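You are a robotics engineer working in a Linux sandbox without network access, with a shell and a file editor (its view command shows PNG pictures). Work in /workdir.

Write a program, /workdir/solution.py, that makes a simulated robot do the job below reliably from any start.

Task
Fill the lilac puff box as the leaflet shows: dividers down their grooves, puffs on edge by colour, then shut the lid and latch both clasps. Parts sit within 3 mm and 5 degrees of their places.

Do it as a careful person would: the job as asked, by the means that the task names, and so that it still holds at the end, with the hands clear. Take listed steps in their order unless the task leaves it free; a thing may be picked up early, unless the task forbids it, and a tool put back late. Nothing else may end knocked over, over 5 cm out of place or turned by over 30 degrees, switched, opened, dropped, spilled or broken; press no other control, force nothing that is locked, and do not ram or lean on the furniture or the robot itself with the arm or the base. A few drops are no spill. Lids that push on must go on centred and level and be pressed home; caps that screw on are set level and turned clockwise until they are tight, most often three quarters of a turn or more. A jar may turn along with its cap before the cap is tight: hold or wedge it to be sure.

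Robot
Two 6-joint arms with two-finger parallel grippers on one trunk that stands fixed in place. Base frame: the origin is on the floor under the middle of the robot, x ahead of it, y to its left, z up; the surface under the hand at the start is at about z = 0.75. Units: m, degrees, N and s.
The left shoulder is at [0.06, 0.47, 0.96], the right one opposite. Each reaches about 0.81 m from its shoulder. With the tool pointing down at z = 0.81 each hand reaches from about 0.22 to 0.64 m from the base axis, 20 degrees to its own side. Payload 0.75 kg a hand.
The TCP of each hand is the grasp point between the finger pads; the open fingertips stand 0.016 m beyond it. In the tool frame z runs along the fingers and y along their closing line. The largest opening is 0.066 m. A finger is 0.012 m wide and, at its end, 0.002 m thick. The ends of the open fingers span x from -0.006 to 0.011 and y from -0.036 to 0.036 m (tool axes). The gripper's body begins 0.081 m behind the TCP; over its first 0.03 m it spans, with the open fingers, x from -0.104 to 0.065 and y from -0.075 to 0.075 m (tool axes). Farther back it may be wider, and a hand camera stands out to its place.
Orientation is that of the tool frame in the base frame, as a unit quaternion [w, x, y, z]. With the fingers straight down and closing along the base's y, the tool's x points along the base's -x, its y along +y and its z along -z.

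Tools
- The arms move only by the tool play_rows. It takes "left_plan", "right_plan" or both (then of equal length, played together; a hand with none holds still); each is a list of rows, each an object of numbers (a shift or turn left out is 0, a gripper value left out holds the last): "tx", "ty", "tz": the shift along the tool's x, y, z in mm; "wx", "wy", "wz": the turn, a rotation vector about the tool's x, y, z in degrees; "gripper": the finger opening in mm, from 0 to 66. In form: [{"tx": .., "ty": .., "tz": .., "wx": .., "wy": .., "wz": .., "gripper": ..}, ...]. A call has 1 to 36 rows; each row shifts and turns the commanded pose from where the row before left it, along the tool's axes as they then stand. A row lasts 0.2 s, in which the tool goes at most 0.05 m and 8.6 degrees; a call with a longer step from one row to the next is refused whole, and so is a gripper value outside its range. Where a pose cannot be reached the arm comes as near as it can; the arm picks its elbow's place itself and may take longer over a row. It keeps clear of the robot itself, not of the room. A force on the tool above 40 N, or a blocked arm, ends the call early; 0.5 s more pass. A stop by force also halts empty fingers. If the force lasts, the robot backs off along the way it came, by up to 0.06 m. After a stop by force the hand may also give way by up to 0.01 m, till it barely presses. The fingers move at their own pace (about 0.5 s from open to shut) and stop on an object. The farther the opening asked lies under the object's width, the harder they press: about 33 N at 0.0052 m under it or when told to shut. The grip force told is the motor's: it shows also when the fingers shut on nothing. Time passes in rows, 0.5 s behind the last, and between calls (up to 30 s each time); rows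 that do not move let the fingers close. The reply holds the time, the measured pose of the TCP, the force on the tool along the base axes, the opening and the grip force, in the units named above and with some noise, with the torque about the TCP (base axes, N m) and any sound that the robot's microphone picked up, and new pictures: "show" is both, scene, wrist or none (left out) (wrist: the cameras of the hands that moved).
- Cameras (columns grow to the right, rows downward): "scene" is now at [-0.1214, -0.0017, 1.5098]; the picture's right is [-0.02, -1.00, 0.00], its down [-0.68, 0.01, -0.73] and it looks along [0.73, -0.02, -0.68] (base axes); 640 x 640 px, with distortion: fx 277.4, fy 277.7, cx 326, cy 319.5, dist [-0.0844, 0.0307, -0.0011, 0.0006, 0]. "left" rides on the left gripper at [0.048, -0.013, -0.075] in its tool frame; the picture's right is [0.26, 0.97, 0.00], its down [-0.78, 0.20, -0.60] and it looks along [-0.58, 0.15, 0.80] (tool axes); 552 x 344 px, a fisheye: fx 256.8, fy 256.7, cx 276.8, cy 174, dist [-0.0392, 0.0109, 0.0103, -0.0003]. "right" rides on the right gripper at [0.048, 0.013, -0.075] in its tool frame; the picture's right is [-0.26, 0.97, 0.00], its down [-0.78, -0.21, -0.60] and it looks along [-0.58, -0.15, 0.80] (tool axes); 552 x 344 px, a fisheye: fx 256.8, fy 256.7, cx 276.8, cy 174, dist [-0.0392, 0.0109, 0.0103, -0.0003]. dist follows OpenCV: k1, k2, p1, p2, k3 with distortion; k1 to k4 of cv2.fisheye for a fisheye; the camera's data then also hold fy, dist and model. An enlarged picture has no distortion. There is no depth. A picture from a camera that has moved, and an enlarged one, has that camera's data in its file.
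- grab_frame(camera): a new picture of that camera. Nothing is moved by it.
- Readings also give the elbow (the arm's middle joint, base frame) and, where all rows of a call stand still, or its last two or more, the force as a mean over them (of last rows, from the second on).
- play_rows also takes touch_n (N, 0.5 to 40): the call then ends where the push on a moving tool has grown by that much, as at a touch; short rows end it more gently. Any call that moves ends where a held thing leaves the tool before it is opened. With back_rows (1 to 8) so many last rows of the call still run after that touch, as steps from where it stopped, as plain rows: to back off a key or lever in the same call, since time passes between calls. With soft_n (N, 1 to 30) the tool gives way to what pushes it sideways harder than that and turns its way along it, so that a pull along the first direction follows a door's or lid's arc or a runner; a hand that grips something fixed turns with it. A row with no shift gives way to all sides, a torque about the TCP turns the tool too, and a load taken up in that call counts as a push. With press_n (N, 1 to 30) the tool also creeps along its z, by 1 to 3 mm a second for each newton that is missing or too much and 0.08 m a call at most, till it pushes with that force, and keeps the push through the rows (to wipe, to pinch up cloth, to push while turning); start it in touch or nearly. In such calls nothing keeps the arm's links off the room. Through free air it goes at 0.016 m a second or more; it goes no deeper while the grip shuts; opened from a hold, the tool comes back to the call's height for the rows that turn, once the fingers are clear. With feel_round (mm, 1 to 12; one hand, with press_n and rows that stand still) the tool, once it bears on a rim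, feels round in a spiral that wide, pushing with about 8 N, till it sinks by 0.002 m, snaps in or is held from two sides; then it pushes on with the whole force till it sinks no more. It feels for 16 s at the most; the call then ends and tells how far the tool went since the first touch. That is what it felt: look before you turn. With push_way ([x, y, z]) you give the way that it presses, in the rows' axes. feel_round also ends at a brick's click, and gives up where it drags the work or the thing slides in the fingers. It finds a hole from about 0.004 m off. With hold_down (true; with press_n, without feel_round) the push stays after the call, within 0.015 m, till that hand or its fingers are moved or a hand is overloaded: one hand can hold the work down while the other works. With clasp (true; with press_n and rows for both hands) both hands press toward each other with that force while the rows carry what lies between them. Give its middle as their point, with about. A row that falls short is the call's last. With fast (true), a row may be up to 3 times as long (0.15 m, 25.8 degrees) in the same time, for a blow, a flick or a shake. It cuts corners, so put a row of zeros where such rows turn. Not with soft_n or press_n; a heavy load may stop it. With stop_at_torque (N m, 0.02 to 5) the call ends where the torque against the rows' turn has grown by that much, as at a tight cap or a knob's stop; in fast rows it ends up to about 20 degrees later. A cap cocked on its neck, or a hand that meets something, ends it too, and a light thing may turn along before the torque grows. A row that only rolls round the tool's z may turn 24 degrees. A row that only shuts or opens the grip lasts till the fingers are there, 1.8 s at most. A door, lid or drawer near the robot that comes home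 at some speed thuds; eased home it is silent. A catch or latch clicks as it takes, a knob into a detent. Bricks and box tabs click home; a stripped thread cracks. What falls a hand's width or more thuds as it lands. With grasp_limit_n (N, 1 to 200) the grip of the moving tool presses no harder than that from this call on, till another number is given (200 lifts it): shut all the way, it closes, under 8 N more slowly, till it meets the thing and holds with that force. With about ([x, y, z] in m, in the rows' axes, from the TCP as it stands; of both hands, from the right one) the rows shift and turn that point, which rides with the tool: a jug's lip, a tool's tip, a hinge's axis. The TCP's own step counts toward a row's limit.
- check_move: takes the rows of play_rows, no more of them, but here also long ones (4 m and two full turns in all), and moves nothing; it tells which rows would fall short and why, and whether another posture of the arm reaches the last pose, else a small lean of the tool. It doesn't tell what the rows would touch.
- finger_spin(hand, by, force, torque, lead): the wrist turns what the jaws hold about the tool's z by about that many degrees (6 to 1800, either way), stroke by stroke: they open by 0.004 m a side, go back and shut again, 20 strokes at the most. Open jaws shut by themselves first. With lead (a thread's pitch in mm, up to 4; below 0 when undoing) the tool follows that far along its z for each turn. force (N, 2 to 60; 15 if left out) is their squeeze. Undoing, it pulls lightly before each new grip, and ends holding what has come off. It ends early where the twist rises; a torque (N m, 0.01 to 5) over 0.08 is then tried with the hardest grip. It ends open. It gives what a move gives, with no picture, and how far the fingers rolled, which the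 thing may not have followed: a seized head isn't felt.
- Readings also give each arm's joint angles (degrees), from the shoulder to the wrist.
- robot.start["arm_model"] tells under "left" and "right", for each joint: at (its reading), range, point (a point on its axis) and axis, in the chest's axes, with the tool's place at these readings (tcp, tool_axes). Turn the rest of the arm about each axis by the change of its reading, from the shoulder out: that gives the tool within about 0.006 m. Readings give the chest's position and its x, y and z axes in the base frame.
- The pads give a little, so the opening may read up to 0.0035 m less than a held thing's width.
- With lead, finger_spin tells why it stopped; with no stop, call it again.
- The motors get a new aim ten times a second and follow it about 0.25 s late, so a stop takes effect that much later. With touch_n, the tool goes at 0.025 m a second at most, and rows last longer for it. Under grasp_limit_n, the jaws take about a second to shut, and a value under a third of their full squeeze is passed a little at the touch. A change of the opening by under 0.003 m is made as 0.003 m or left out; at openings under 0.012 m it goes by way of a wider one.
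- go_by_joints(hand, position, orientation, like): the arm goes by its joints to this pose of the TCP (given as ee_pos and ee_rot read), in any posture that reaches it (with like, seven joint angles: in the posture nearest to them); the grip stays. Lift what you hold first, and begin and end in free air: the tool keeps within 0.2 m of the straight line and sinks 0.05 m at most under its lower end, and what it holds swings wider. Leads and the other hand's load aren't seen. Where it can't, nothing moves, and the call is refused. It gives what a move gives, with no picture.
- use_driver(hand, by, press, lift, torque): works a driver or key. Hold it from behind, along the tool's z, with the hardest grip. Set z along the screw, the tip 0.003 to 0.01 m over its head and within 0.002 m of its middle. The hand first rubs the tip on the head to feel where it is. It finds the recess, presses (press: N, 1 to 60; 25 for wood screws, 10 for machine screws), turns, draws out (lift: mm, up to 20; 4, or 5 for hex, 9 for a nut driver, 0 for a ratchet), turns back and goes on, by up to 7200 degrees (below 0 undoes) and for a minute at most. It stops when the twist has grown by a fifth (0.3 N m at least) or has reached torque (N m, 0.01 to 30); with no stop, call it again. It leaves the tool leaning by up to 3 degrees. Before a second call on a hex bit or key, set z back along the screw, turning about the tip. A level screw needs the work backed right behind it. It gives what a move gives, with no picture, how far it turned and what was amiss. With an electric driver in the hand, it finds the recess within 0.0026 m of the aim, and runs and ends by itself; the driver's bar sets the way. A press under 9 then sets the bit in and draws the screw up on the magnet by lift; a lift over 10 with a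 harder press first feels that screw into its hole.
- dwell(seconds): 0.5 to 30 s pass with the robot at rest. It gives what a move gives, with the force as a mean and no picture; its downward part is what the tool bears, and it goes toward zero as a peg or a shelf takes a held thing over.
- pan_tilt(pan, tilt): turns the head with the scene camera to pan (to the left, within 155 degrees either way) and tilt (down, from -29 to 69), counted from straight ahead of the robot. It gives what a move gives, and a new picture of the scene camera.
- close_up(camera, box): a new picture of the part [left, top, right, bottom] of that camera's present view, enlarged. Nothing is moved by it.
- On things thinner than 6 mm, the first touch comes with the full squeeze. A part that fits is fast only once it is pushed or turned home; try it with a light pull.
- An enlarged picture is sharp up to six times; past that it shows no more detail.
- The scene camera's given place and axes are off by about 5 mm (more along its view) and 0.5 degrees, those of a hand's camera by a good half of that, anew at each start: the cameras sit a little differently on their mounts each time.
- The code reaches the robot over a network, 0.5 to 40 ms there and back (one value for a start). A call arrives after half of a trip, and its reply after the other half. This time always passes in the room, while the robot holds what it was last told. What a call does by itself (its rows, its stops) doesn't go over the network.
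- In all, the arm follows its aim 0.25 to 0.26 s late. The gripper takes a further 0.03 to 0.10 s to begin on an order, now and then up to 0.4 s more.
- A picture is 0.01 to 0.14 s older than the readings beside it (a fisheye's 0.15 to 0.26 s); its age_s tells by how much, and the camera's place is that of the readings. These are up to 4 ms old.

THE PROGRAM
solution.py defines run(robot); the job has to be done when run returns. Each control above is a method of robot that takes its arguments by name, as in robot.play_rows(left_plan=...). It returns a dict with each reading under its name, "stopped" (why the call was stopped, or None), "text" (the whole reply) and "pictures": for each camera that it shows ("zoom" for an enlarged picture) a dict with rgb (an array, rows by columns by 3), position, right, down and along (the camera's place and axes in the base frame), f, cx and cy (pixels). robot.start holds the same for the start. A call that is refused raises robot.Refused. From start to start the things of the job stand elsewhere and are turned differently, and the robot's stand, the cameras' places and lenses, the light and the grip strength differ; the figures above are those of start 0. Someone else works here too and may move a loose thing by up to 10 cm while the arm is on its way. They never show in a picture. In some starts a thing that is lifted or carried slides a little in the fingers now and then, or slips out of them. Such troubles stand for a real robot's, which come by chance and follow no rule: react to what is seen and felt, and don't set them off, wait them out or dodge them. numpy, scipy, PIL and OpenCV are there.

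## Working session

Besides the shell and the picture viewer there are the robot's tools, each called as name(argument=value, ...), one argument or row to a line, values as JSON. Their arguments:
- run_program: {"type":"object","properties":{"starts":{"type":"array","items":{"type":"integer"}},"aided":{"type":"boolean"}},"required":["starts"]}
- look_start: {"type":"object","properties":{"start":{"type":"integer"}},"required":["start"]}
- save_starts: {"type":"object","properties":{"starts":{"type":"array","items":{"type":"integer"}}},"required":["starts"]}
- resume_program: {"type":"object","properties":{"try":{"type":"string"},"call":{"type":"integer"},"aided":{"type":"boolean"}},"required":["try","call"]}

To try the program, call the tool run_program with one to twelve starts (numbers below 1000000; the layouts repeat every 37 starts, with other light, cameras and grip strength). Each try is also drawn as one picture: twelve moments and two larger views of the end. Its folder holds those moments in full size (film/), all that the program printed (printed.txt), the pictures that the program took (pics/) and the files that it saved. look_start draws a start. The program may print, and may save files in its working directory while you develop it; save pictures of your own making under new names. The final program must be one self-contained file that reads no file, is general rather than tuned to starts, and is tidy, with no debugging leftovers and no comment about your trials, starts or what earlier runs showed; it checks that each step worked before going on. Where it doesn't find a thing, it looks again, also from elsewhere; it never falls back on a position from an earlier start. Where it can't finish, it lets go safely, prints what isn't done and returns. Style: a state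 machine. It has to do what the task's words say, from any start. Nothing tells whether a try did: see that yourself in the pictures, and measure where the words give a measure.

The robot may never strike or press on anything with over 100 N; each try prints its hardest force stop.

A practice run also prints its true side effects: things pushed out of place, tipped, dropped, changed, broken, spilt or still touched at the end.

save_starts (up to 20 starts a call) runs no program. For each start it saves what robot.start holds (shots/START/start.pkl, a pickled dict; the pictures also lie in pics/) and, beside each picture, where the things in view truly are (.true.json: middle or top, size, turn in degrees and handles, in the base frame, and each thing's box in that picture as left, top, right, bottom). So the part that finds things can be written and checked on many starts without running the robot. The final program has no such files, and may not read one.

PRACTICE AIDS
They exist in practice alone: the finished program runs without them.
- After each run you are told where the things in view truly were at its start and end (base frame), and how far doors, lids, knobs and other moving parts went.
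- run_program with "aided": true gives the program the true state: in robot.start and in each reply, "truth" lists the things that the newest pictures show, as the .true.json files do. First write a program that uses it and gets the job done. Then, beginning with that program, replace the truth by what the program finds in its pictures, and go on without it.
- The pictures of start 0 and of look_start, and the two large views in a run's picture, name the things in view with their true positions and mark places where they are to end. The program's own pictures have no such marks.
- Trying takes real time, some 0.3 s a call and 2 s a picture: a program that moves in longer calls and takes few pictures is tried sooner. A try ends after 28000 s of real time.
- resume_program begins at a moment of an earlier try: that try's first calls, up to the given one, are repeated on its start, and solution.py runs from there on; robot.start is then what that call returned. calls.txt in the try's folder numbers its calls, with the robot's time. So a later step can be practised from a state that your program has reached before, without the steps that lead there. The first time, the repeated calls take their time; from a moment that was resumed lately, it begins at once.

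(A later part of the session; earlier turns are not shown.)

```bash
        points += [apply(lid_pose(a), (-0.017, 0.117, 0.0692 + c)) for a, c in zip(angles, clear)]
        headings = np.interp([180] * 4 + list(angles), (60, 150), (last, first))
        return [hand_at(self.box.pose @ flat_pose(x, side * y, z, side * h), tilt) for (x, y, z), h in zip(points, headings)]

    def shut_lid(self):
        """Lifts the lid by its end with the shut fingers and carries it over its top."""
        box = self.box
        self.spend('shutting the lid', 4)

        def cost(way):
            arm, tilt, first, last = way
            unusual = (58 - tilt) / 2 + ((first + 62) / 12) ** 2 + ((last + 80) / 15) ** 2 + 3 * (arm is self.right)
            return unusual + 1000 * strain(arm.name, *self.lid_sweep(*way))

        way = min(product(self.arms, (58, 52), range(-94, -37, 8), (-70, -80, -92, -102)), key=cost)
        log('LID', way[0].name, way[1:], cost(way))
        arm, end = self.use(way[0]), shift(0.03, 0.09 * SIDE[way[0].name], CRUISE)
        arm.grip(0.0, grasp_limit_n=200)
        self.approach(box, lambda: hand_at(box.pose @ end, easiest([arm], box.pose @ end)[1]))
        arm.travel(*self.lid_sweep(*way)[:2])
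        self.look(box, needed=False)
        for T in self.lid_sweep(*way)[2:]:
            arm.glide(T)
        box.lid = 0
        arm.rise(0.16)
        return self.latch

    def latch(self):
        """One finger holds the lid down while the other squeezes the clasp home."""
        box = self.box
        k = min(set(range(len(CLASPS))) - box.latched)
        attempt = self.spend('latching clasp %d' % k, 5)

        def straddle(arm, lean, x, z):
            side = SIDE[arm.name]
            fingers = shift(x, CLASPS[k] + 0.004 * side, z) @ turn('y', -21) @ shift(-0.033) @ turn('z', -90 * side)
            return hand_at(box.pose @ fingers, lean)

        def cost(way):
            return way[1] / 10 + 1000 * strain(way[0].name, straddle(*way, -0.008, 0.14), straddle(*way, -0.006, 0.07))

        arm, lean = min(product(self.arms if k == 0 else self.arms[::-1], (10, 20, 30, 40)), key=cost)
        log('LATCH', k, arm.name, lean, cost((arm, lean)))

        def front():
            arm.travel(straddle(arm, lean, -0.008, 0.14))
            view = arm.picture()
            if not arm.locate(box, view, wide=True):
                raise Trouble('the shut box does not show')
            return box.clasp_front(view, arm.tool @ arm.mount, CLASPS[k])

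        self.use(arm).rise(0.13)
        arm.head_for(box)
        arm.grip(0.066, grasp_limit_n=200)
        out = front()
        log('    front', out)
        if out is None:
            box.lid = 180.0
            raise Trouble('no clasp shows at the front of the box')
        arm.glide(straddle(arm, lean, -0.008, 0.1), step=0.02)
        self.look(box, needed=False)
        arm.glide(straddle(arm, lean, -0.007, 0.085))
        arm.glide(straddle(arm, lean, -0.006, 0.074))
        clicked = False
        with suppress(Trouble):
            arm.send([STILL] * 10, press_n=min(21 + 3 * attempt, 30), push_way=list(-arm.tool[2, :3]))
            for opening in (62, 59, 56, 53, 50):
                arm.send([{'gripper': float(opening)}])
                log('    ', opening, arm.width, arm.reply[arm.name + '_gripper_force'], arm.force)
                if arm.clicks:
                    break
        clicked, arm.clicks = arm.clicks, 0
        with suppress(Trouble):
            arm.send([{'gripper': 66.0}])
        arm.lose_track()
        arm.rise(0.095)
        out = front()
        log('    front', out)
        if out is not None and out < (0.067 if clicked else 0.063):
            box.latched.add(k)
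        return self.choose


def run(robot):
    Job(robot).run()
E
python - <<'E'
def sub(f,a,b,n=1):
    s=open(f).read();assert s.count(a)>=1,(f,a);open(f,'w').write(s.replace(a,b) if n==0 else s.replace(a,b,n))
sub('/workdir/src/geo.py','from functools import cached_property\n','from contextlib import suppress\nfrom functools import cached_property\nfrom itertools import product\n')
sub('/workdir/src/arm.py','''        self.reply = reply
''','''        self.reply = reply
        self.clicks += 'click' in str(reply.get('heard'))
''')
sub('/workdir/src/arm.py','''self.offset, self.offsets, self.station = np.zeros(6), {}, None''','''self.offset, self.offsets, self.clicks = np.zeros(6), {}, 0''')
sub('/workdir/src/job.py','''        clicked = False
        with suppress(Trouble):''','''        arm.clicks = 0
        with suppress(Trouble):''')
sub('/workdir/src/job.py','''        clicked, arm.clicks = arm.clicks, 0
''','')
sub('/workdir/src/job.py','(0.067 if clicked else 0.063)','(0.067 if arm.clicks else 0.063)')
l='/workdir/src/log.py'
sub(l,"_fi=Fit.__init__","log=print\n_fi=Fit.__init__")
sub(l,"('Trouble','dividers','Not done','Done','EXC')","('Trouble','Giving','Not done','Done','EXC','CORRECT')")
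sub(l,"""def _spot(a,part,guess,v,*r,**k):
    e=_entry(a,v);T=_sp(a,part,guess,v,*r,**k);f=LAST['fit'];e.setdefault('spots',[]).append((part.name,guess,T));_mark(v,(255,0,255))
    print('  %d    spot'%v.no,part.name,'s %.2f n %d'%(f.share,f.count),T is not None and fmt(inv(guess)@T));return T""","""def _spot(a,part,guesses,v,*r,**k):
    e=_entry(a,v);LAST['fits']=[];T=_sp(a,part,guesses,v,*r,**k);f=LAST['fit']=max(LAST.pop('fits'),key=lambda f:f.share*(f.count>=15));e.setdefault('spots',[]).append((part.name,guesses[0],T));_mark(v,(255,0,255))
    print('  %d    spot'%v.no,part.name,'s %.2f n %d'%(f.share,f.count),T is not None and fmt(inv(guesses[0])@T));return T""")
sub(l,"LAST['fit']=self\n","LAST['fit']=self;LAST.get('fits',[]).append(self)\n")
sub(l,"not in('robot','arms','left','right','arm')}","not in('robot','arms','left','right','arm','scene','first_scene')}")
sub(l,"""def find_on_table(v,t):
    T=_fot(v,t)""","""def find_on_table(v,t,o):
    T=_fot(v,t,o)""")
sub(l,"""'moved',fmt(inv(f.place(0*f.x))@f.T),""","""'moved',(f.x[6:]*[1000,1000,57]).round(1),""")
sub(l,"@shift(0.0026)","@shift(0.0021)")
sub(l,"B=B@flat_pose(e[:,0].mean(),e[:,1].mean(),0,-np.degrees(np.polyfit(e[:,1],e[:,0],1)[0]))","print('TRUE mean of dividers',e.mean(0)*1000);B=B@flat_pose(e[:,0].mean()/3,e[:,1].mean()/2,0,-np.degrees(np.polyfit(e[:,1],e[:,0],1)[0]))")
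E
cat > sim.py <<'E'
"""offline kinematic harness: python sim.py [noise_mm] [layouts...]"""
import sys,json,numpy as np
for f in('geo','track','things','arm','job'):exec(open(f'/workdir/src/{f}.py').read())
np.set_printoptions(precision=1,suppress=True)
def fmt(T): v=to_vec(T);return '%s %s'%((v[:3]*1000).round(1),np.degrees(v[3:]).round(1))
def truth(i):
    t=json.load(open(f'/workdir/shots/{i}/pics/000_scene.true.json'))['things']
    b=[x for x in t if 'box' in x['name']][0];dv=[x for x in t if x['name']=='divider'];pf=[x for x in t if 'cushion' in x['name']]
    return (flat_pose(*b['centre'][:2],0.75,b['yaw']+90)@shift(0.0021),flat_pose(*np.mean([x['centre'] for x in dv],0)[:2],0.75,dv[0]['yaw']+90),flat_pose(*np.mean([x['centre'] for x in pf],0)[:2],0.75,pf[0]['yaw']))
S={};OUT=[]
def log(*a):
    if a[0] in('LID','LATCH'): OUT.append(' '.join('%.0f'%x if isinstance(x,float) else str(x) for x in a))
def parts(name,T):
    q,hand=inverse(name,T),apply(T,HAND_OUTLINE)
    j=np.maximum(EASY_LOW-q,q-EASY_HIGH)
    return {'reach':(wrist_reach(name,T)-0.588)*1000,'trunk':1000*np.minimum(0.16-hand[:,0],0.93-hand[:,2]).max(),'base':1000*np.minimum(0.1-np.linalg.norm(hand[:,:2]-shoulder(name)[:2],axis=1),1.0-hand[:,2]).max(),'q%d'%j.argmax():np.degrees(j.max()),'low':1000*(0.76-hand[:,2].min())}
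class A(Arm):
    def __init__(s,robot,name):
        s.name=name;s.mount=nominal_mount(name);s.offset=np.zeros(6);s.offsets={};s.part=s.held=None;s.width=0.066;s.clicks=0;s.force=0;s.reply={name+'_gripper_force':0}
        s.q=s.command=inverse(name,shift(0.35,0.3*SIDE[name],1.03)@DOWN)
    def play(s,path,step,spin):
        for a,b in zip(path,path[1:]):
            n=int(abs(b-a).max()/0.06)+1
            for t in np.arange(1,n+1)/n:
                T=forward(s.name,a+(b-a)*t)
                for k,v in parts(s.name,T).items():
                    if v>(8 if k=='reach' else 3): key=(S['state'],s.name[0],k);S['bad'][key]=max(S['bad'].get(key,0),v)
                z=(T@TIP)[2,3]-TABLE;z0=min((forward(s.name,q)@TIP)[2,3] for q in(a,b))-TABLE
                if z<z0-0.008 and z<0.115: key=(S['state'],s.name[0],'dip');S['bad'][key]=max(S['bad'].get(key,0),1000*(z0-z))
        s.q=path[-1]
    def send(s,rows,**k): s.clicks=1
    def ease(s,*r,**k): pass
    def wait(s,t): pass
    def lose_track(s): pass
    def grip(s,w,**k): s.width=w
    def take(s,part,place):
        s.grip=lambda *a,**k:None;s.width=part.thinnest+0.001;r=Arm.take(s,part,place);del s.grip;return r
    def release(s,w):
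        t=-np.degrees(np.arctan2(*(inv(S['job'].box.pose)@s.tool@DOWN)[[0,2],2]));OUT.append('%s%d%s%.0f'%(s.part.name[0].upper() if s.part.name=='divider' else 'p',S['job'].goal,s.name[0],t)) if S['state']!='hand_over' else 0;s.part=None
    def picture(s,*a): return None
    def locate(s,th,v,wide=False): s.offsets[th.name]=s.offset;return True
    def inspect(s,v): return True
    def spot(s,p,g,*a): return g[0]
    def calibrate(s,v): return True
Arm0=Arm
Box.divider_offset=lambda *a:0.001;Box.clasp_front=lambda *a:0.062;Puff.ribbon=lambda *a:None
def sc(t,*a): t.colours=[PLACES[k][0] for k in S['rng'].permutation(12)]
Tray.sort_colours=sc
def one(i,noise,seed=0):
    S.update(bad={},rng=np.random.default_rng(i+100*seed));OUT.clear()
    class R: Refused=KeyError
    job=Job.__new__(Job);job.robot=R;job.arms=job.left,job.right=A(0,'left'),A(0,'right');job.box,job.rack,job.tray=Box(),Rack(),Tray();job.arm=job.left;job.goal=None;job.strays=[];job.attempts=Counter();S['job']=job
    for t,T in zip((job.box,job.rack,job.tray),truth(i)): t.pose=T@planar(S['rng'].normal(size=3)*[noise,noise,noise*2])
    S['state']='survey'
    for a in job.arms: job.park(a,far=True)
    st=job.choose
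    while st:
        S['state']=st.__name__
        try: st=st()
        except Trouble as e: OUT.append('TROUBLE %s %s'%(S['state'],e));break
    _p(i,*OUT);
    if S['bad']: _p('      !!',' '.join('%s/%s/%s %.0f'%(*k,v) for k,v in S['bad'].items()))
_p=print
def print(*a):
    if not str(a[0]).startswith('Done'): _p(*a)
if __name__=='__main__':
    for i in map(int,sys.argv[2:] or range(37)): one(i,float(sys.argv[1])/1000)
E
(OMP_NUM_THREADS=1 python sim.py 0 $(seq 0 18) > v/s1.txt 2>&1 & OMP_NUM_THREADS=1 python sim.py 0 $(seq 19 36) > v/s2.txt 2>&1; wait); cat v/s1.txt v/s2.txt | cut -c1-260
```

```text
0 D4l16 D3l12 D2l12 D1l12 D0l12 p1l4 p0l4 p3l4 p2l4 p5l4 p4l4 p6r18 p7r10 p8r8 p9r8 p10r8 p11r8 LID left (58, -62, -80) 0 LATCH 0 left 10 1 LATCH 1 right 10 1
      !! shut_lid/l/dip 14 latch/l/dip 25
1 D3l20 D4r20 D3l20 D2l12 D1l12 D0l12 p1l4 p0l4 p3l4 p2l4 p5l4 p4l4 p7l14 p6l8 p8r16 p9r12 p10r8 p11r8 LID left (58, -62, -80) 0 LATCH 0 left 10 1 LATCH 1 right 10 1
      !! shut_lid/l/dip 12 latch/l/dip 23
2 D4l12 D3l12 D2l12 D1l12 D0l12 p1l4 p0l4 p3l4 p2l4 p5l4 p4l4 p7l4 p6l4 p8r10 p9r8 p10r8 p11r8 LID left (58, -62, -80) 0 LATCH 0 left 10 1 LATCH 1 right 10 1
      !! shut_lid/l/dip 15 latch/l/dip 25
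3 D4l20 D3l12 D2l12 D1l12 D0l12 p1l4 p0l4 p3l4 p2l4 p5l4 p4l4 p6l4 p7r14 p8r8 p9r8 p10r8 p11r8 LID left (58, -62, -80) 0 LATCH 0 left 10 1 LATCH 1 right 10 1
      !! shut_lid/l/dip 16 latch/l/dip 22
4 D4l12 D3l12 D2l12 D1l12 D0l12 p1l4 p0l4 p3l4 p2l4 p5l4 p4l4 p7l4 p6l4 p8r12 p9r8 p10r8 p11r8 LID left (58, -62, -80) 0 LATCH 0 left 10 2 LATCH 1 right 10 1
      !! shut_lid/l/dip 17 latch/l/dip 27
5 D4l20 D3l12 D2l12 D1l12 D0l12 p1l4 p0l4 p3l4 p2l4 p5l4 p4l4 p7l4 p6l4 p9l14 p8l6 p10r28 p11r24 LID left (58, -70, -80) 0 LATCH 0 left 10 1 LATCH 1 right 10 1
      !! shut_lid/l/dip 15 latch/l/dip 26
6 D2l12 D4r12 D2l12 D3r12 D2l12 D1l12 D0l12 p1l4 p0l4 p2r12 p3r8 p4r8 p5r8 p6r8 p7r8 p8r8 p9r8 p10r8 p11r8 LID left (58, -78, -80) 2 LATCH 0 left 10 1 LATCH 1 right 10 1
      !! shut_lid/l/dip 15 latch/l/dip 22
7 D1l12 D4r12 D1l12 D3r12 D2l20 D1l12 D0l12 p1l4 p0l4 p2l4 p3r16 p4r8 p5r8 p6r8 p7r8 p8r8 p9r8 p10r8 p11r8 LID left (58, -62, -80) 0 LATCH 0 left 10 1 LATCH 1 right 10 1
      !! shut_lid/l/dip 16 latch/l/dip 20
8 D3l12 D4r12 D3l12 D2l12 D1l12 D0l12 p1l4 p0l4 p3l4 p2l4 p5l4 p4l4 p6r14 p7r10 p8r8 p9r8 p10r8 p11r8 LID right (58, -62, -80) 3 LATCH 0 left 10 1 LATCH 1 right 10 1
      !! shut_lid/r/dip 12
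9 D1l12 D4r20 D1l12 D3r20 D1l12 D2r20 D1l12 D0l12 p1l4 p0l4 p3l4 p2l4 p4r16 p5r14 p6r10 p7r8 p8r8 p9r8 p10r8 p11r8 LID right (58, -62, -80) 3 LATCH 0 left 10 1 LATCH 1 right 10 1
      !! shut_lid/r/dip 19
10 D2l24 D4r28 D3l36 D2l24 D1l12 D0l12 p1l4 p0l4 p3l10 p2l6 p5l18 p4l14 p6r18 p7r12 p8r8 p9r8 p10r8 p11r8 LID left (58, -62, -80) 0 LATCH 0 left 10 1 LATCH 1 right 10 1
      !! shut_lid/l/dip 20 latch/l/dip 19
11 D4l16 D3l12 D2l12 D1l12 D0l12 p1l4 p0l4 p3l4 p2l4 p4l4 p5r20 p6r14 p7r10 p8r8 p9r8 p10r8 p11r8 LID right (58, -62, -80) 3 LATCH 0 left 10 1 LATCH 1 right 10 1
      !! shut_lid/r/dip 17
12 D4l12 D3l12 D2l12 D1l12 D0l12 p1l4 p0l4 p3l4 p2l4 p5l4 p4l4 p7l4 p6l4 p9l6 p8l4 p10r12 p11r8 LID left (58, -62, -80) 0 LATCH 0 left 10 1 LATCH 1 right 10 1
      !! shut_lid/l/dip 16 latch/l/dip 27
13 D4l12 D3l12 D2l12 D1l12 D0l12 p1l4 p0l4 p3l4 p2l4 p4r12 p5r8 p6r8 p7r8 p8r8 p9r8 p10r8 p11r8 LID right (58, -78, -80) 5 LATCH 0 right 40 41 LATCH 1 right 20 27
      !! seat_divider/l/trunk 3 shut_lid/r/dip 16 latch/r/dip 17 latch/r/trunk 36 latch/r/q4 12
14 D4l40 D3l20 D2l12 D1l12 D0l12 p1l4 p0l4 p3l4 p2l4 p5l4 p4l4 p7l14 p6l6 p8l26 p9r32 p10r26 p11r22 LID left (58, -70, -80) 0 LATCH 0 left 10 1 LATCH 1 right 10 1
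      !! shut_lid/l/dip 14 latch/l/dip 24
15 D4l12 D3l12 D2l12 D1l12 D0l12 p1l4 p0l4 p3l4 p2l4 p5l4 p4l4 p7l4 p6l4 p8r8 p9r8 p10r8 p11r8 LID left (58, -62, -80) 0 LATCH 0 left 10 1 LATCH 1 right 10 1
      !! shut_lid/l/dip 17 latch/l/dip 25
16 D4l12 D3l12 D2l12 D1l12 D0l12 p1l4 p0l4 p3l4 p2l4 p5l4 p4l4 p7l4 p6l4 p8r10 p9r8 p10r8 p11r8 LID left (58, -62, -80) 0 LATCH 0 left 10 1 LATCH 1 right 10 1
      !! shut_lid/l/dip 16 latch/l/dip 24
17 D4l20 D3l12 D2l12 D1l12 D0l12 p1l4 p0l8 p3l4 p2l4 p5l4 p4l16 p7l4 p6l4 p8l6 p9r14 p10r8 p11r10 LID left (58, -62, -80) 0 LATCH 0 left 10 1 LATCH 1 right 10 1
      !! shut_lid/l/dip 14 latch/l/dip 25
18 D3l12 D4r12 D3l12 D2l12 D1l12 D0l12 p1l4 p0l4 p2r20 p3r16 p4r10 p5r8 p6r8 p7r8 p8r8 p9r8 p10r8 p11r8 LID right (58, -62, -80) 3 LATCH 0 right 30 3 LATCH 1 right 10 1
      !! shut_lid/r/dip 16 latch/r/dip 13
19 D4l12 D3l12 D2l12 D1l12 D0l12 p1l4 p0l4 p3l4 p2l4 p5l4 p4l4 p7l4 p6l4 p8l4 p9r14 p10r8 p11r8 LID left (58, -62, -80) 0 LATCH 0 left 10 1 LATCH 1 right 10 1
      !! shut_lid/l/dip 17 latch/l/dip 27
20 D4l16 D3l12 D2l12 D1l12 D0l12 p1l4 p0l4 p3l4 p2l4 p5l4 p4l4 p7l4 p6l4 p8r10 p9r8 p10r8 p11r8 LID left (58, -70, -80) 0 LATCH 0 left 10 1 LATCH 1 right 10 1
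      !! shut_lid/l/dip 16 latch/l/dip 26
21 D4l12 D3l12 D2l12 D1l12 D0l12 p1l4 p0l4 p3l4 p2l4 p5l4 p4l4 p7l4 p6l4 p9l4 p8l4 p11l4 p10l4 LID left (58, -62, -80) 0 LATCH 0 left 30 3 LATCH 1 left 10 1
      !! shut_lid/l/dip 18
22 D4l12 D3l12 D2l12 D1l12 D0l12 p1l4 p0l4 p3l4 p2l4 p5l4 p4l4 p7l4 p6l4 p8r16 p9r10 p10r8 p11r8 LID left (58, -78, -80) 2 LATCH 0 left 10 1 LATCH 1 right 10 1
      !! shut_lid/l/dip 19 latch/l/dip 29
23 D4l20 D3l12 D2l12 D1l12 D0l12 p1l4 p0l4 p3l4 p2l4 p5l4 p4l4 p7l8 p6l4 p8r8 p9r8 p10r8 p11r8 LID left (58, -62, -80) 0 LATCH 0 left 10 1 LATCH 1 right 10 1
      !! shut_lid/l/dip 17 latch/l/dip 20
24 D4l12 D3l12 D2l12 D1l12 D0l12 p1l4 p0l4 p3l4 p2l4 p5l4 p4l4 p6l4 p7r20 p8r12 p9r8 p10r8 p11r8 LID left (58, -78, -92) 2 LATCH 0 left 10 1 LATCH 1 right 10 1
      !! shut_lid/l/dip 17 latch/l/dip 32
25 D4l20 D3l12 D2l12 D1l12 D0l12 p1l4 p0l4 p3l4 p2l8 p5l4 p4l4 p7l4 p6l4 p9l16 p8l12 p11l32 p10l24 LID left (58, -62, -80) 0 LATCH 0 left 10 1 LATCH 1 left 10 1
      !! shut_lid/l/dip 15 latch/l/dip 23
26 D2l12 D4r12 D2l12 D3r12 D2l12 D1l12 D0l12 p0r20 p1r14 p2r8 p3r8 p4r8 p5r8 p6r8 p7r8 p8r8 p9r8 p10r8 p11r8 LID right (58, -62, -80) 3 LATCH 0 left 10 1 LATCH 1 right 10 1
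      !! shut_lid/r/dip 16
27 D2l20 D4r32 D2l20 D3r32 D2l20 D1l12 D0l12 p1l4 p0l4 p3l4 p2l4 p5l8 p4l4 p6r28 p7r26 p8r22 p9r20 p10r16 p11r14 LID left (58, -86, -92) 5 LATCH 0 left 10 1 LATCH 1 right 10 1
      !! shut_lid/l/dip 14 latch/l/dip 26
28 D1l12 D4r28 D1l12 D3r28 D2l24 D1l12 D0l12 p1l4 p0l4 p3l4 p2l4 p5l14 p4l4 p6r18 p7r16 p8r12 p9r10 p10r8 p11r8 LID left (58, -86, -92) 5 LATCH 0 left 10 1 LATCH 1 right 10 1
      !! shut_lid/l/dip 13 latch/l/dip 25
29 D4l12 D3l12 D2l12 D1l12 D0l12 p1l4 p0l4 p3l4 p2l4 p5l4 p4l4 p7l4 p6l4 p9l4 p8l4 p10r20 p11r18 LID right (58, -38, -80) 7 LATCH 0 left 10 1 LATCH 1 right 10 1
      !! shut_lid/r/dip 16
30 D2l12 D4r12 D2l12 D3r12 D2l12 D1l12 D0l12 p1l4 p0l4 p3l4 p2l4 p4r18 p5r12 p6r8 p7r8 p8r8 p9r8 p10r8 p11r8 LID left (58, -78, -92) 2 LATCH 0 left 10 1 LATCH 1 right 10 1
      !! shut_lid/l/dip 13 latch/l/dip 27
31 D4l16 D3l12 D2l12 D1l12 D0l12 p1l4 p0l4 p3l4 p2l4 p5l10 p4l4 p7l4 p6l4 p9l10 p8l6 p11l20 p10l20 LID left (58, -62, -80) 0 LATCH 0 left 10 1 LATCH 1 left 10 1
      !! shut_lid/l/dip 18 latch/l/dip 20
32 D4l12 D3l12 D2l12 D1l12 D0l12 p1l4 p0l4 p3l0 p2l4 p5l4 p4l4 p7l4 p6l4 p9l4 p8l4 p10l4 p11r14 LID left (58, -70, -80) 0 LATCH 0 left 10 3 LATCH 1 right 10 1
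      !! shut_lid/l/dip 20 latch/l/dip 32
33 D4l16 D3l12 D2l12 D1l12 D0l12 p1l4 p0l4 p3l4 p2l4 p5l4 p4l-0 p7l8 p6l4 p9l8 p8l4 p11l24 p10l18 LID left (58, -62, -80) 0 LATCH 0 left 10 1 LATCH 1 left 10 1
      !! shut_lid/l/dip 14 latch/l/dip 25
34 D4l12 D3l12 D2l12 D1l12 D0l12 p1l4 p0l4 p3l4 p2l4 p5l4 p4l6 p7l4 p6l4 p9l4 p8l4 p11l4 p10l4 LID left (58, -62, -80) 0 LATCH 0 left 10 2 LATCH 1 right 10 1
      !! shut_lid/l/dip 18 latch/l/dip 25
35 D1l12 D4r12 D1l12 D3r12 D1l12 D2r12 D1l12 D0l12 p1l4 p0l4 p2l4 p3r16 p4r8 p5r8 p6r8 p7r8 p8r8 p9r8 p10r8 p11r8 LID left (58, -70, -80) 0 LATCH 0 left 10 1 LATCH 1 right 10 1
      !! shut_lid/l/dip 11 latch/l/dip 21
36 D4l12 D3l12 D2l12 D1l12 D0l12 p1l4 p0l4 p3l4 p2l4 p5l4 p4l4 p7l4 p6l4 p8l4 p9r16 p10r8 p11r8 LID left (58, -70, -80) 0 LATCH 0 left 10 1 LATCH 1 right 10 1
      !! shut_lid/l/dip 17 latch/l/dip 28
```

```bash
cd /workdir && ls && cat build.sh && wc -l src/*.py
```

```text
__pycache__
build.sh
dev.py
fitbox.py
fitfinger.py
fitfinger2.py
fitfinger3.py
fitpuff.py
fitwood.py
lib.py
mont.py
old
pics
reach.py
runs
shots
sim.py
solution.py
src
start0
stats.py
stats2.py
t1.py
t10.py
t11.py
t12.py
t13.py
t14.py
t15.py
t16.py
t17.py
t18.py
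t19.py
t2.py
t20.py
t21.py
t22.py
t23.py
t24.py
t25.py
t26.py
t27.py
t28.py
t29.py
t3.py
t30.py
t31.py
t32.py
t4.py
t5.py
t6.py
t7.py
t8.py
t9.py
v
#!/bin/bash
cd /workdir; cat src/geo.py src/track.py src/things.py src/arm.py $(for f in "$@"; do echo src/$f.py; done) > solution.py; python -m py_compile solution.py
   269 src/arm.py
    63 src/dbg.py
    49 src/dev_arm.py
   251 src/geo.py
   606 src/job.py
    15 src/kin_test.py
   119 src/log.py
    15 src/p1.py
    13 src/p2.py
    16 src/p3.py
     2 src/s15.py
     2 src/s18.py
   351 src/things.py
   176 src/track.py
    42 src/x1.py
    26 src/x2.py
    58 src/x3.py
    66 src/x4.py
    77 src/x5.py
    22 src/x6.py
    41 src/x7.py
    52 src/x8.py
    15 src/y0.py
  2346 total
```

```bash
cd /workdir && sed -n 1,420p src/job.py
```

```text
# ---------------------------------------------------------------- the job

CRUISE = 0.125
TILTS = range(0, 45, 4)
DIVIDER_GRIP = 0.009
PUFF_GRIP = 0.018
TRAY_RIBBON = -95.0
MEETING_TILTS = (78, -25)
LOOSE = np.r_[0.003, 0.003, 0.002, np.radians([2, 0.01, 3]), 0.05]
SEATED = np.r_[0.004, 0.002, 0.0004, np.radians([2, 0.01, 2]), 0.05]
OFFERED = np.r_[0.014, 0.012, 0.008, np.radians([1.5, 0.01, 4])]
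SEEN_NEARER = 0.0008
PUFF_TOLERANCE = 0.002


class Stuck(Exception):
    """A step has failed too often to go on."""


def raised(T, height):
    """A frame moved straight up or down to a height over the table."""
    return shift(z=TABLE + height - T[2, 3]) @ T


def pinch(P, tilt):
    """The tool pose that holds a puff at P by the top of its faces."""
    return hand_at(P @ shift(z=PUFF_GRIP), tilt)


def effort(arm, tilt, *frames, liked=5):
    """How awkward it is for an arm to work at and above frames with its wrist tilted toward the robot."""
    poses = [hand_at(raised(T, height), tilt) for T in frames for height in (0.04, CRUISE)]
    return ((tilt - liked) / 8) ** 2 + 1000 * strain(arm.name, *poses)


def easiest(arms, *frames):
    """The arm and the tilt that serve some frames best."""
    return min(product(arms, TILTS), key=lambda way: effort(*way, *frames))


def off_flat(ribbon):
    """The turn about its axis by which a puff misses standing on a flat of its rim."""
    return ribbon % FACET - FACET / 2


class Job:
    """The states are methods, each of which returns the next one."""

    def __init__(self, robot):
        self.robot = robot
        self.arms = self.left, self.right = Arm(robot, 'left'), Arm(robot, 'right')
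        self.box, self.rack, self.tray = Box(), Rack(), Tray()
        self.arm, self.goal = self.left, None
        self.strays = []
        self.attempts = Counter()

    def run(self):
        state = self.begin
        while state:
            try:
                state = state()
            except Stuck as stuck:
                print('Giving up:', stuck)
                state = self.finish
            except (Trouble, self.robot.Refused) as trouble:
                state = self.note(trouble)

    def note(self, trouble):
        print('Trouble:', trouble)
        if isinstance(trouble, Dropped):
            self.strays.append(trouble)
        self.attempts['trouble'] += 1
        if self.attempts['trouble'] > 14:
            return self.finish
        return self.choose if isinstance(trouble, Dropped) else self.survey

    def spend(self, step, limit):
        """Counts an attempt at a step."""
        self.attempts[step] += 1
        if self.attempts[step] > limit:
            raise Stuck('%s has failed %d times' % (step, limit))
        return self.attempts[step]

    # ------------------------------------------------------------ getting about and looking

    def other(self, arm):
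        return self.left if arm is self.right else self.right

    def park(self, arm, far=False):
        rest = shift(0.25, 0.55 * SIDE[arm.name], 1.02) if far else shift(0.3, 0.4 * SIDE[arm.name], 1.0)
        if arm.tool[1, 3] * SIDE[arm.name] < abs(rest[1, 3]) - 0.03 or arm.tool[2, 3] < 0.95:
            arm.rise(CRUISE)
            arm.travel(rest @ DOWN)

    def use(self, arm):
        """Makes an arm the working one and takes the other out of its way."""
        self.arm = arm
        self.park(self.other(arm))
        return arm

    def look(self, thing, half=0.95, needed=True):
        """Updates where a thing and the held part are; returns the picture."""
        view = self.arm.picture(half)
        if not self.arm.locate(thing, view) and needed:
            raise Trouble('the %s is not where it was' % thing.name)
        if self.arm.part:
            self.arm.inspect(view)
        return view

    def approach(self, thing, goal):
        """Brings the hand over a thing, to the tool pose goal(), and looks."""
        arm = self.arm
        arm.rise(CRUISE)
        arm.head_for(thing)
        if thing.name in arm.offsets:
            arm.travel(goal())
            with suppress(Trouble):
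                return self.look(thing)
        self.overlook(thing)
        arm.travel(goal())
        return self.look(thing)

    def overlook(self, thing):
        """Finds a thing afresh from high above it."""
        arm, above = self.arm, thing.pose @ shift(z=0.22)
        inward = unit((shoulder(arm.name) - above[:3, 3]) * [1, 1, 0])
        poses = [hand_at(pose(p=d * inward) @ above, tilt) for d in np.arange(0, 0.2, 0.01) for tilt in (10, 0)]
        arm.rise(CRUISE)
        arm.travel(min(poses, key=lambda T: strain(arm.name, T)))
        view = arm.picture(1.0, -0.3)
        if not arm.locate(thing, view, wide=True):
            raise Trouble('the %s does not show from above' % thing.name)
        if thing is self.tray and not thing.colours:
            thing.sort_colours(view, arm.tool @ arm.mount)

    # ------------------------------------------------------------ states: beginning, choosing and ending

    def begin(self):
        for arm in self.arms:
            if not arm.calibrate(arm.lens):
                arm.calibrate(View(self.robot.grab_frame(camera=arm.name)['pictures'][arm.name]))
        return self.survey

    def survey(self):
        """Finds the things on the table with the head camera; after a trouble, from another angle each time."""
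        for arm in self.arms:
            self.park(arm, far=True)
        pan, tilt = [(0, 52), (8, 47), (-8, 56)][self.attempts['trouble'] % 3]
        scene = View(self.robot.pan_tilt(pan=pan, tilt=tilt)['pictures']['scene'])
        uv = np.clip(scene.project(corners_of((0.2, 0.75), (-0.55, 0.62), (0.78,))), 0, scene.w - 1)
        reply = self.robot.close_up(camera='scene', box=[int(k) for k in (*uv.min(0), *uv.max(0))])
        self.scene, things = View(reply['pictures']['zoom']), [self.tray, self.box, self.rack]
        for n, thing in enumerate(things):
            found = find_on_table(self.scene, thing, things[:n])
            if found is not None and (thing.pose is None or np.linalg.norm((found - thing.pose)[:2, 3]) > 0.02):
                thing.pose = found
                for arm in self.arms:
                    arm.offsets.pop(thing.name, None)
            if thing.pose is None:
                raise Trouble('the %s does not show in the head camera' % thing.name)
        return self.choose

    def choose(self):
        """Picks the next step of the leaflet."""
        box = self.box
        for arm in self.arms:
            if arm.part:
                self.arm = arm
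                return self.seat_divider if isinstance(arm.part, Divider) else self.carry_puff
        if self.strays:
            return self.find_stray
        if len(box.dividers) < len(GROOVES):
            return self.fetch_divider
        if any(T is None for T in box.puffs.values()):
            return self.check_puffs
        if self.misplaced():
            return self.lift_misplaced
        if len(box.puffs) < len(PLACES):
            return self.fetch_puff
        if box.lid:
            return self.shut_lid
        return self.latch if len(box.latched) < len(CLASPS) else self.finish

    def finish(self):
        """Puts back what a hand still holds, takes the hands clear and tells what is left."""
        for arm in self.arms:
            with suppress(Trouble, self.robot.Refused):
                if arm.part:
                    self.put_back(self.use(arm))
            with suppress(Trouble, self.robot.Refused):
                self.park(arm)
        box = self.box
        seated = [T for T in box.puffs.values() if T is not None and np.linalg.norm(T[:2, 3]) < 0.003]
        left = {'dividers to set in': len(GROOVES) - len(box.dividers), 'puffs to set in place': len(PLACES) - len(seated),
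                'lid to shut': int(box.lid > 0), 'clasps to latch': len(CLASPS) - len(box.latched)}
        undone = ', '.join('%d %s' % (count, what) for what, count in left.items() if count)
        print('Not done: ' + undone if undone else 'Done: the box is filled, shut and latched.')

    def put_back(self, arm):
        """Lays the held part down on the arm's own stand."""
        stand = self.rack if arm is self.left else self.tray
        slot = max(set(range(len(stand.slots))) - stand.full, default=0)
        goal = stand.pose @ shift(*stand.slots[slot]) @ inv(arm.held)
        arm.rise(CRUISE)
        arm.head_for(stand)
        arm.travel(shift(z=0.08) @ goal)
        arm.glide(shift(z=0.015) @ goal)
        arm.release(arm.width + 0.012)

    # ------------------------------------------------------------ states: dividers

    def groove(self, k):
        return self.box.pose @ shift(0, GROOVES[k], SEAT_HEIGHT)

    def divider_grip(self, arm, source, k):
        """The least effort of moving a divider into a groove, with its tilt and how far off the middle it grips."""
        return min((effort(arm, tilt, source @ shift(-back), self.groove(k) @ shift(-back), liked=12) + 250 * back, tilt, back)
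                   for tilt in TILTS for back in (0, 0.015))

    def fetch_divider(self):
        """Fills the grooves from the right; one that the left arm can't reach is served by way of a nearer one."""
        box, rack = self.box, self.rack
        k = max(set(range(len(GROOVES))) - box.dividers)
        waiting = min(box.dividers, default=k)
        if waiting < k:
            self.use(self.right)
            self.pull_divider(box, shift(0, GROOVES[waiting], SEAT_HEIGHT), k)
            box.dividers.discard(waiting)
            return self.seat_divider
        self.use(self.left)
        if box.name not in self.left.offsets:
            self.overlook(box)
        slot = max(rack.full)

        def cost(j):
            onward = 4 + self.divider_grip(self.right, self.groove(j), k)[0] if j < k else 0
            return self.divider_grip(self.left, rack.pose @ shift(*rack.slots[slot]), j)[0] + onward

        self.pull_divider(rack, shift(*rack.slots[slot]), min(range(k, -1, -1), key=cost))
        rack.full.discard(slot)
        return self.seat_divider

    def pull_divider(self, thing, slot, k):
        arm, self.goal = self.arm, k
        tilt, back = self.divider_grip(arm, thing.pose @ slot, k)[1:]

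        def above(height):
            return hand_at(thing.pose @ slot @ shift(-back, 0, DIVIDER_GRIP + height), tilt)

        arm.grip(0.016)
        self.approach(thing, lambda: above(0.08))
        arm.glide(above(0.032), step=0.02)
        self.look(thing)
        arm.settle(above(0.032), 0.002)
        arm.glide(above(0.0))
        arm.settle(above(0.0), 0.0012)
        if not arm.take(Divider(), thing.pose @ slot):
            arm.grip(0.016)
            raise Trouble('the fingers shut on no divider in the %s' % thing.name)

    def seat_divider(self):
        """The near corner dips in first and draws the box along, so that the far one clears the far rim."""
        arm, box, k = self.use(self.arm), self.box, self.goal
        self.spend('setting in divider %d' % k, 8)

        def corner_at(x, z, dip=0):
            corner = box.pose @ shift(x, GROOVES[k], z) @ turn('y', -dip)
            return corner @ shift(Divider.half[0], 0, Divider.half[2]) @ inv(arm.held)

        def sunk_to(z):
            self.look(box, 0.7, needed=False)
            ends = apply(inv(box.pose) @ arm.tool @ arm.held, corners_of((-0.045, 0.045), (0,), (-Divider.half[2],)))
            log('    ends', ends.ravel() * 1000)
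            return np.abs(ends[:, 1] - GROOVES[k]).max() < 0.0022 and ends[:, 2].max() < z

        self.approach(box, lambda: corner_at(-0.042, 0.082, 5))
        arm.glide(corner_at(-0.0422, 0.063, 5))
        self.look(box, 0.7)
        arm.settle(corner_at(-0.0422, 0.063, 5), 0.0009)
        arm.glide(corner_at(-0.0485, 0.0505, 5), corner_at(-0.0493, 0.044, 2.5), step=0.003)
        if sunk_to(0.053):
            arm.glide(corner_at(-0.0465, 0.035), corner_at(-0.0445, 0.008), step=0.008)
            if sunk_to(0.014):
                arm.release(0.012)
                return self.check_divider
        arm.rise(CRUISE)
        corner = apply(arm.held, -Divider.half * [1, 0, 1])
        arm.held = pose(p=0.002 * unit(arm.mount[:3, 3] - corner)) @ arm.held
        arm.part.play = Divider.play
        return self.seat_divider

    def check_divider(self):
        arm, box, k = self.arm, self.box, self.goal
        box.dividers.add(k)
        arm.rise(0.085)
        arm.glide(pose(p=0.06 * SIDE[arm.name] * box.pose[:3, 1]) @ arm.tool, step=0.02)
        offset = box.divider_offset(self.look(box), arm.tool @ arm.mount, k)
        log('    seated', k, offset)
        if offset is None or offset > 0.003:
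            box.dividers.discard(k)
            raise Dropped(Divider(), self.groove(k))
        return self.choose

    # ------------------------------------------------------------ states: puffs

    def place(self, k):
        """Where a puff shows to the hands' cameras when it stands in its place."""
        return self.box.pose @ shift(-SEEN_NEARER, PLACES[k][1], SEAT_HEIGHT)

    def placer(self, k):
        """The arm that sets a puff in; the right one spares the hand-over."""
        costs = {arm: min(effort(arm, tilt, self.place(k)) for tilt in TILTS) for arm in self.arms}
        return self.right if costs[self.right] < costs[self.left] + 3.6 else self.left

    def fetch_puff(self):
        """Takes a puff so turned in the fingers that it will come down on a flat of its rim."""
        arm, tray = self.use(self.right), self.tray
        arm.grip(0.028)
        if not tray.colours:
            self.overlook(tray)
        free = set(range(len(PLACES))) - set(self.box.puffs)
        k = min(free)
        if k ^ 1 in free and self.placer(k ^ 1) is self.left:
            k ^= 1
        slot = min(j for j in tray.full if tray.colours[j] == PLACES[k][0])
        puff, placer = Puff(PLACES[k][0]), self.placer(k)
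        direct = placer is arm
        lag = -off_flat(TRAY_RIBBON - (0 if direct else MEETING_TILTS[0] - MEETING_TILTS[1] - 3.5))

        def place():
            return tray.pose @ shift(*tray.slots[slot])

        ways = [(later + lag + n * FACET, later) for later in range(0, 45, 2) for n in (-2, -1, 0, 1)]
        tilt, later = min((way for way in ways if -10 < way[0] < 45),
                          key=lambda way: effort(arm, way[0], place()) + 2 * effort(placer, way[1], self.place(k)))
        turned = turn('y', later * direct - tilt)

        def above(P, height):
            return shift(z=height) @ pinch(P @ turned, later * direct)

        self.approach(tray, lambda: above(place(), 0.07))
        arm.glide(above(place(), 0.025), step=0.02)
        view = self.look(tray)
        seen = arm.spot(puff, [place()], view, SEATED)
        if seen is None:
            raise Trouble('no %s shows in its slot' % puff.name)
        P = pose(place()[:3, :3], seen[:3, 3])
        arm.glide(above(P, 0.0))
        arm.settle(above(P, 0.0), 0.0015)
        if not arm.take(puff, P @ turned):
            arm.grip(0.028)
            raise Trouble('the fingers shut on no puff in the tray')
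        tray.full.discard(slot)
        self.goal, puff.placer, puff.tilt = k, placer.name, later
        puff.drift = (0.0001 if direct else 0.0006, -0.0004 * SIDE[placer.name])
        return self.carry_puff

    def carry_puff(self):
        return self.seat_puff if self.arm.part.placer == self.arm.name else self.hand_over

    def hand_over(self):
        giver, taker, puff = self.arm, self.other(self.arm), self.arm.part
        side = SIDE[taker.name]
        meeting = flat_pose(0.3, 0.06 * side, 0.98, 35 * side)
        giver.rise(CRUISE)
        giver.inspect(giver.picture())
        taker.rise(CRUISE)
        taker.grip(0.03)
        taker.travel(shift(0.3, 0.25 * side, 1.04) @ DOWN)
        giver.travel(pinch(meeting @ turn('y', -MEETING_TILTS[0]), 0))
        P = pose(meeting[:3, :3], (giver.tool @ giver.held)[:3, 3]) @ turn('y', puff.tilt - MEETING_TILTS[1])

        def short(distance):
            return pinch(P, puff.tilt) @ shift(z=-distance)

        taker.travel(short(0.1), short(0.05))
        for distance, wide in ((0.015, OFFERED), (0.0, None)):
            seen = taker.spot(puff, [P], taker.picture(), LOOSE, wide)
            if seen is None:
                taker.travel(short(0.1))
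                giver.wait(0.5)
                giver.check_hold()
                raise Trouble('the offered puff does not show')
            P = seen
            taker.glide(short(distance))
        taker.settle(short(0.0), 0.0015)
        if not taker.take(puff, P):
            taker.grip(0.03)
            taker.travel(short(0.1))
            giver.wait(0.5)
            giver.check_hold()
            raise Trouble('the fingers shut on no puff in the hand-over')
        self.arm = taker
        giver.release(0.03)
        giver.travel(giver.tool @ shift(z=-0.05), shift(0.3, -0.4 * side, 1.0) @ DOWN)
        taker.inspect(taker.picture())
        return self.carry_puff

    def seat_puff(self):
        arm, puff = self.use(self.arm), self.arm.part

        def above(height):
            return self.place(self.goal) @ shift(z=height) @ inv(arm.held)

        view = self.approach(self.box, lambda: above(0.075))
        ribbon = puff.ribbon(view, inv(arm.mount) @ arm.held)
        log('    ribbon', ribbon)
        if ribbon is not None:
            arm.held = arm.held @ turn('y', off_flat(ribbon))
            if strain(arm.name, above(0.06)) > 0.009:
                arm.held = arm.held @ turn('y', FACET)
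        arm.glide(above(0.06), step=0.02)
        arm.glide(above(0.03))
        return self.drop_puff

    def drop_puff(self):
        """Lets go with the fingertips level with the dividers' tops."""
        arm, k, drift = self.arm, self.goal, self.arm.part.drift
```

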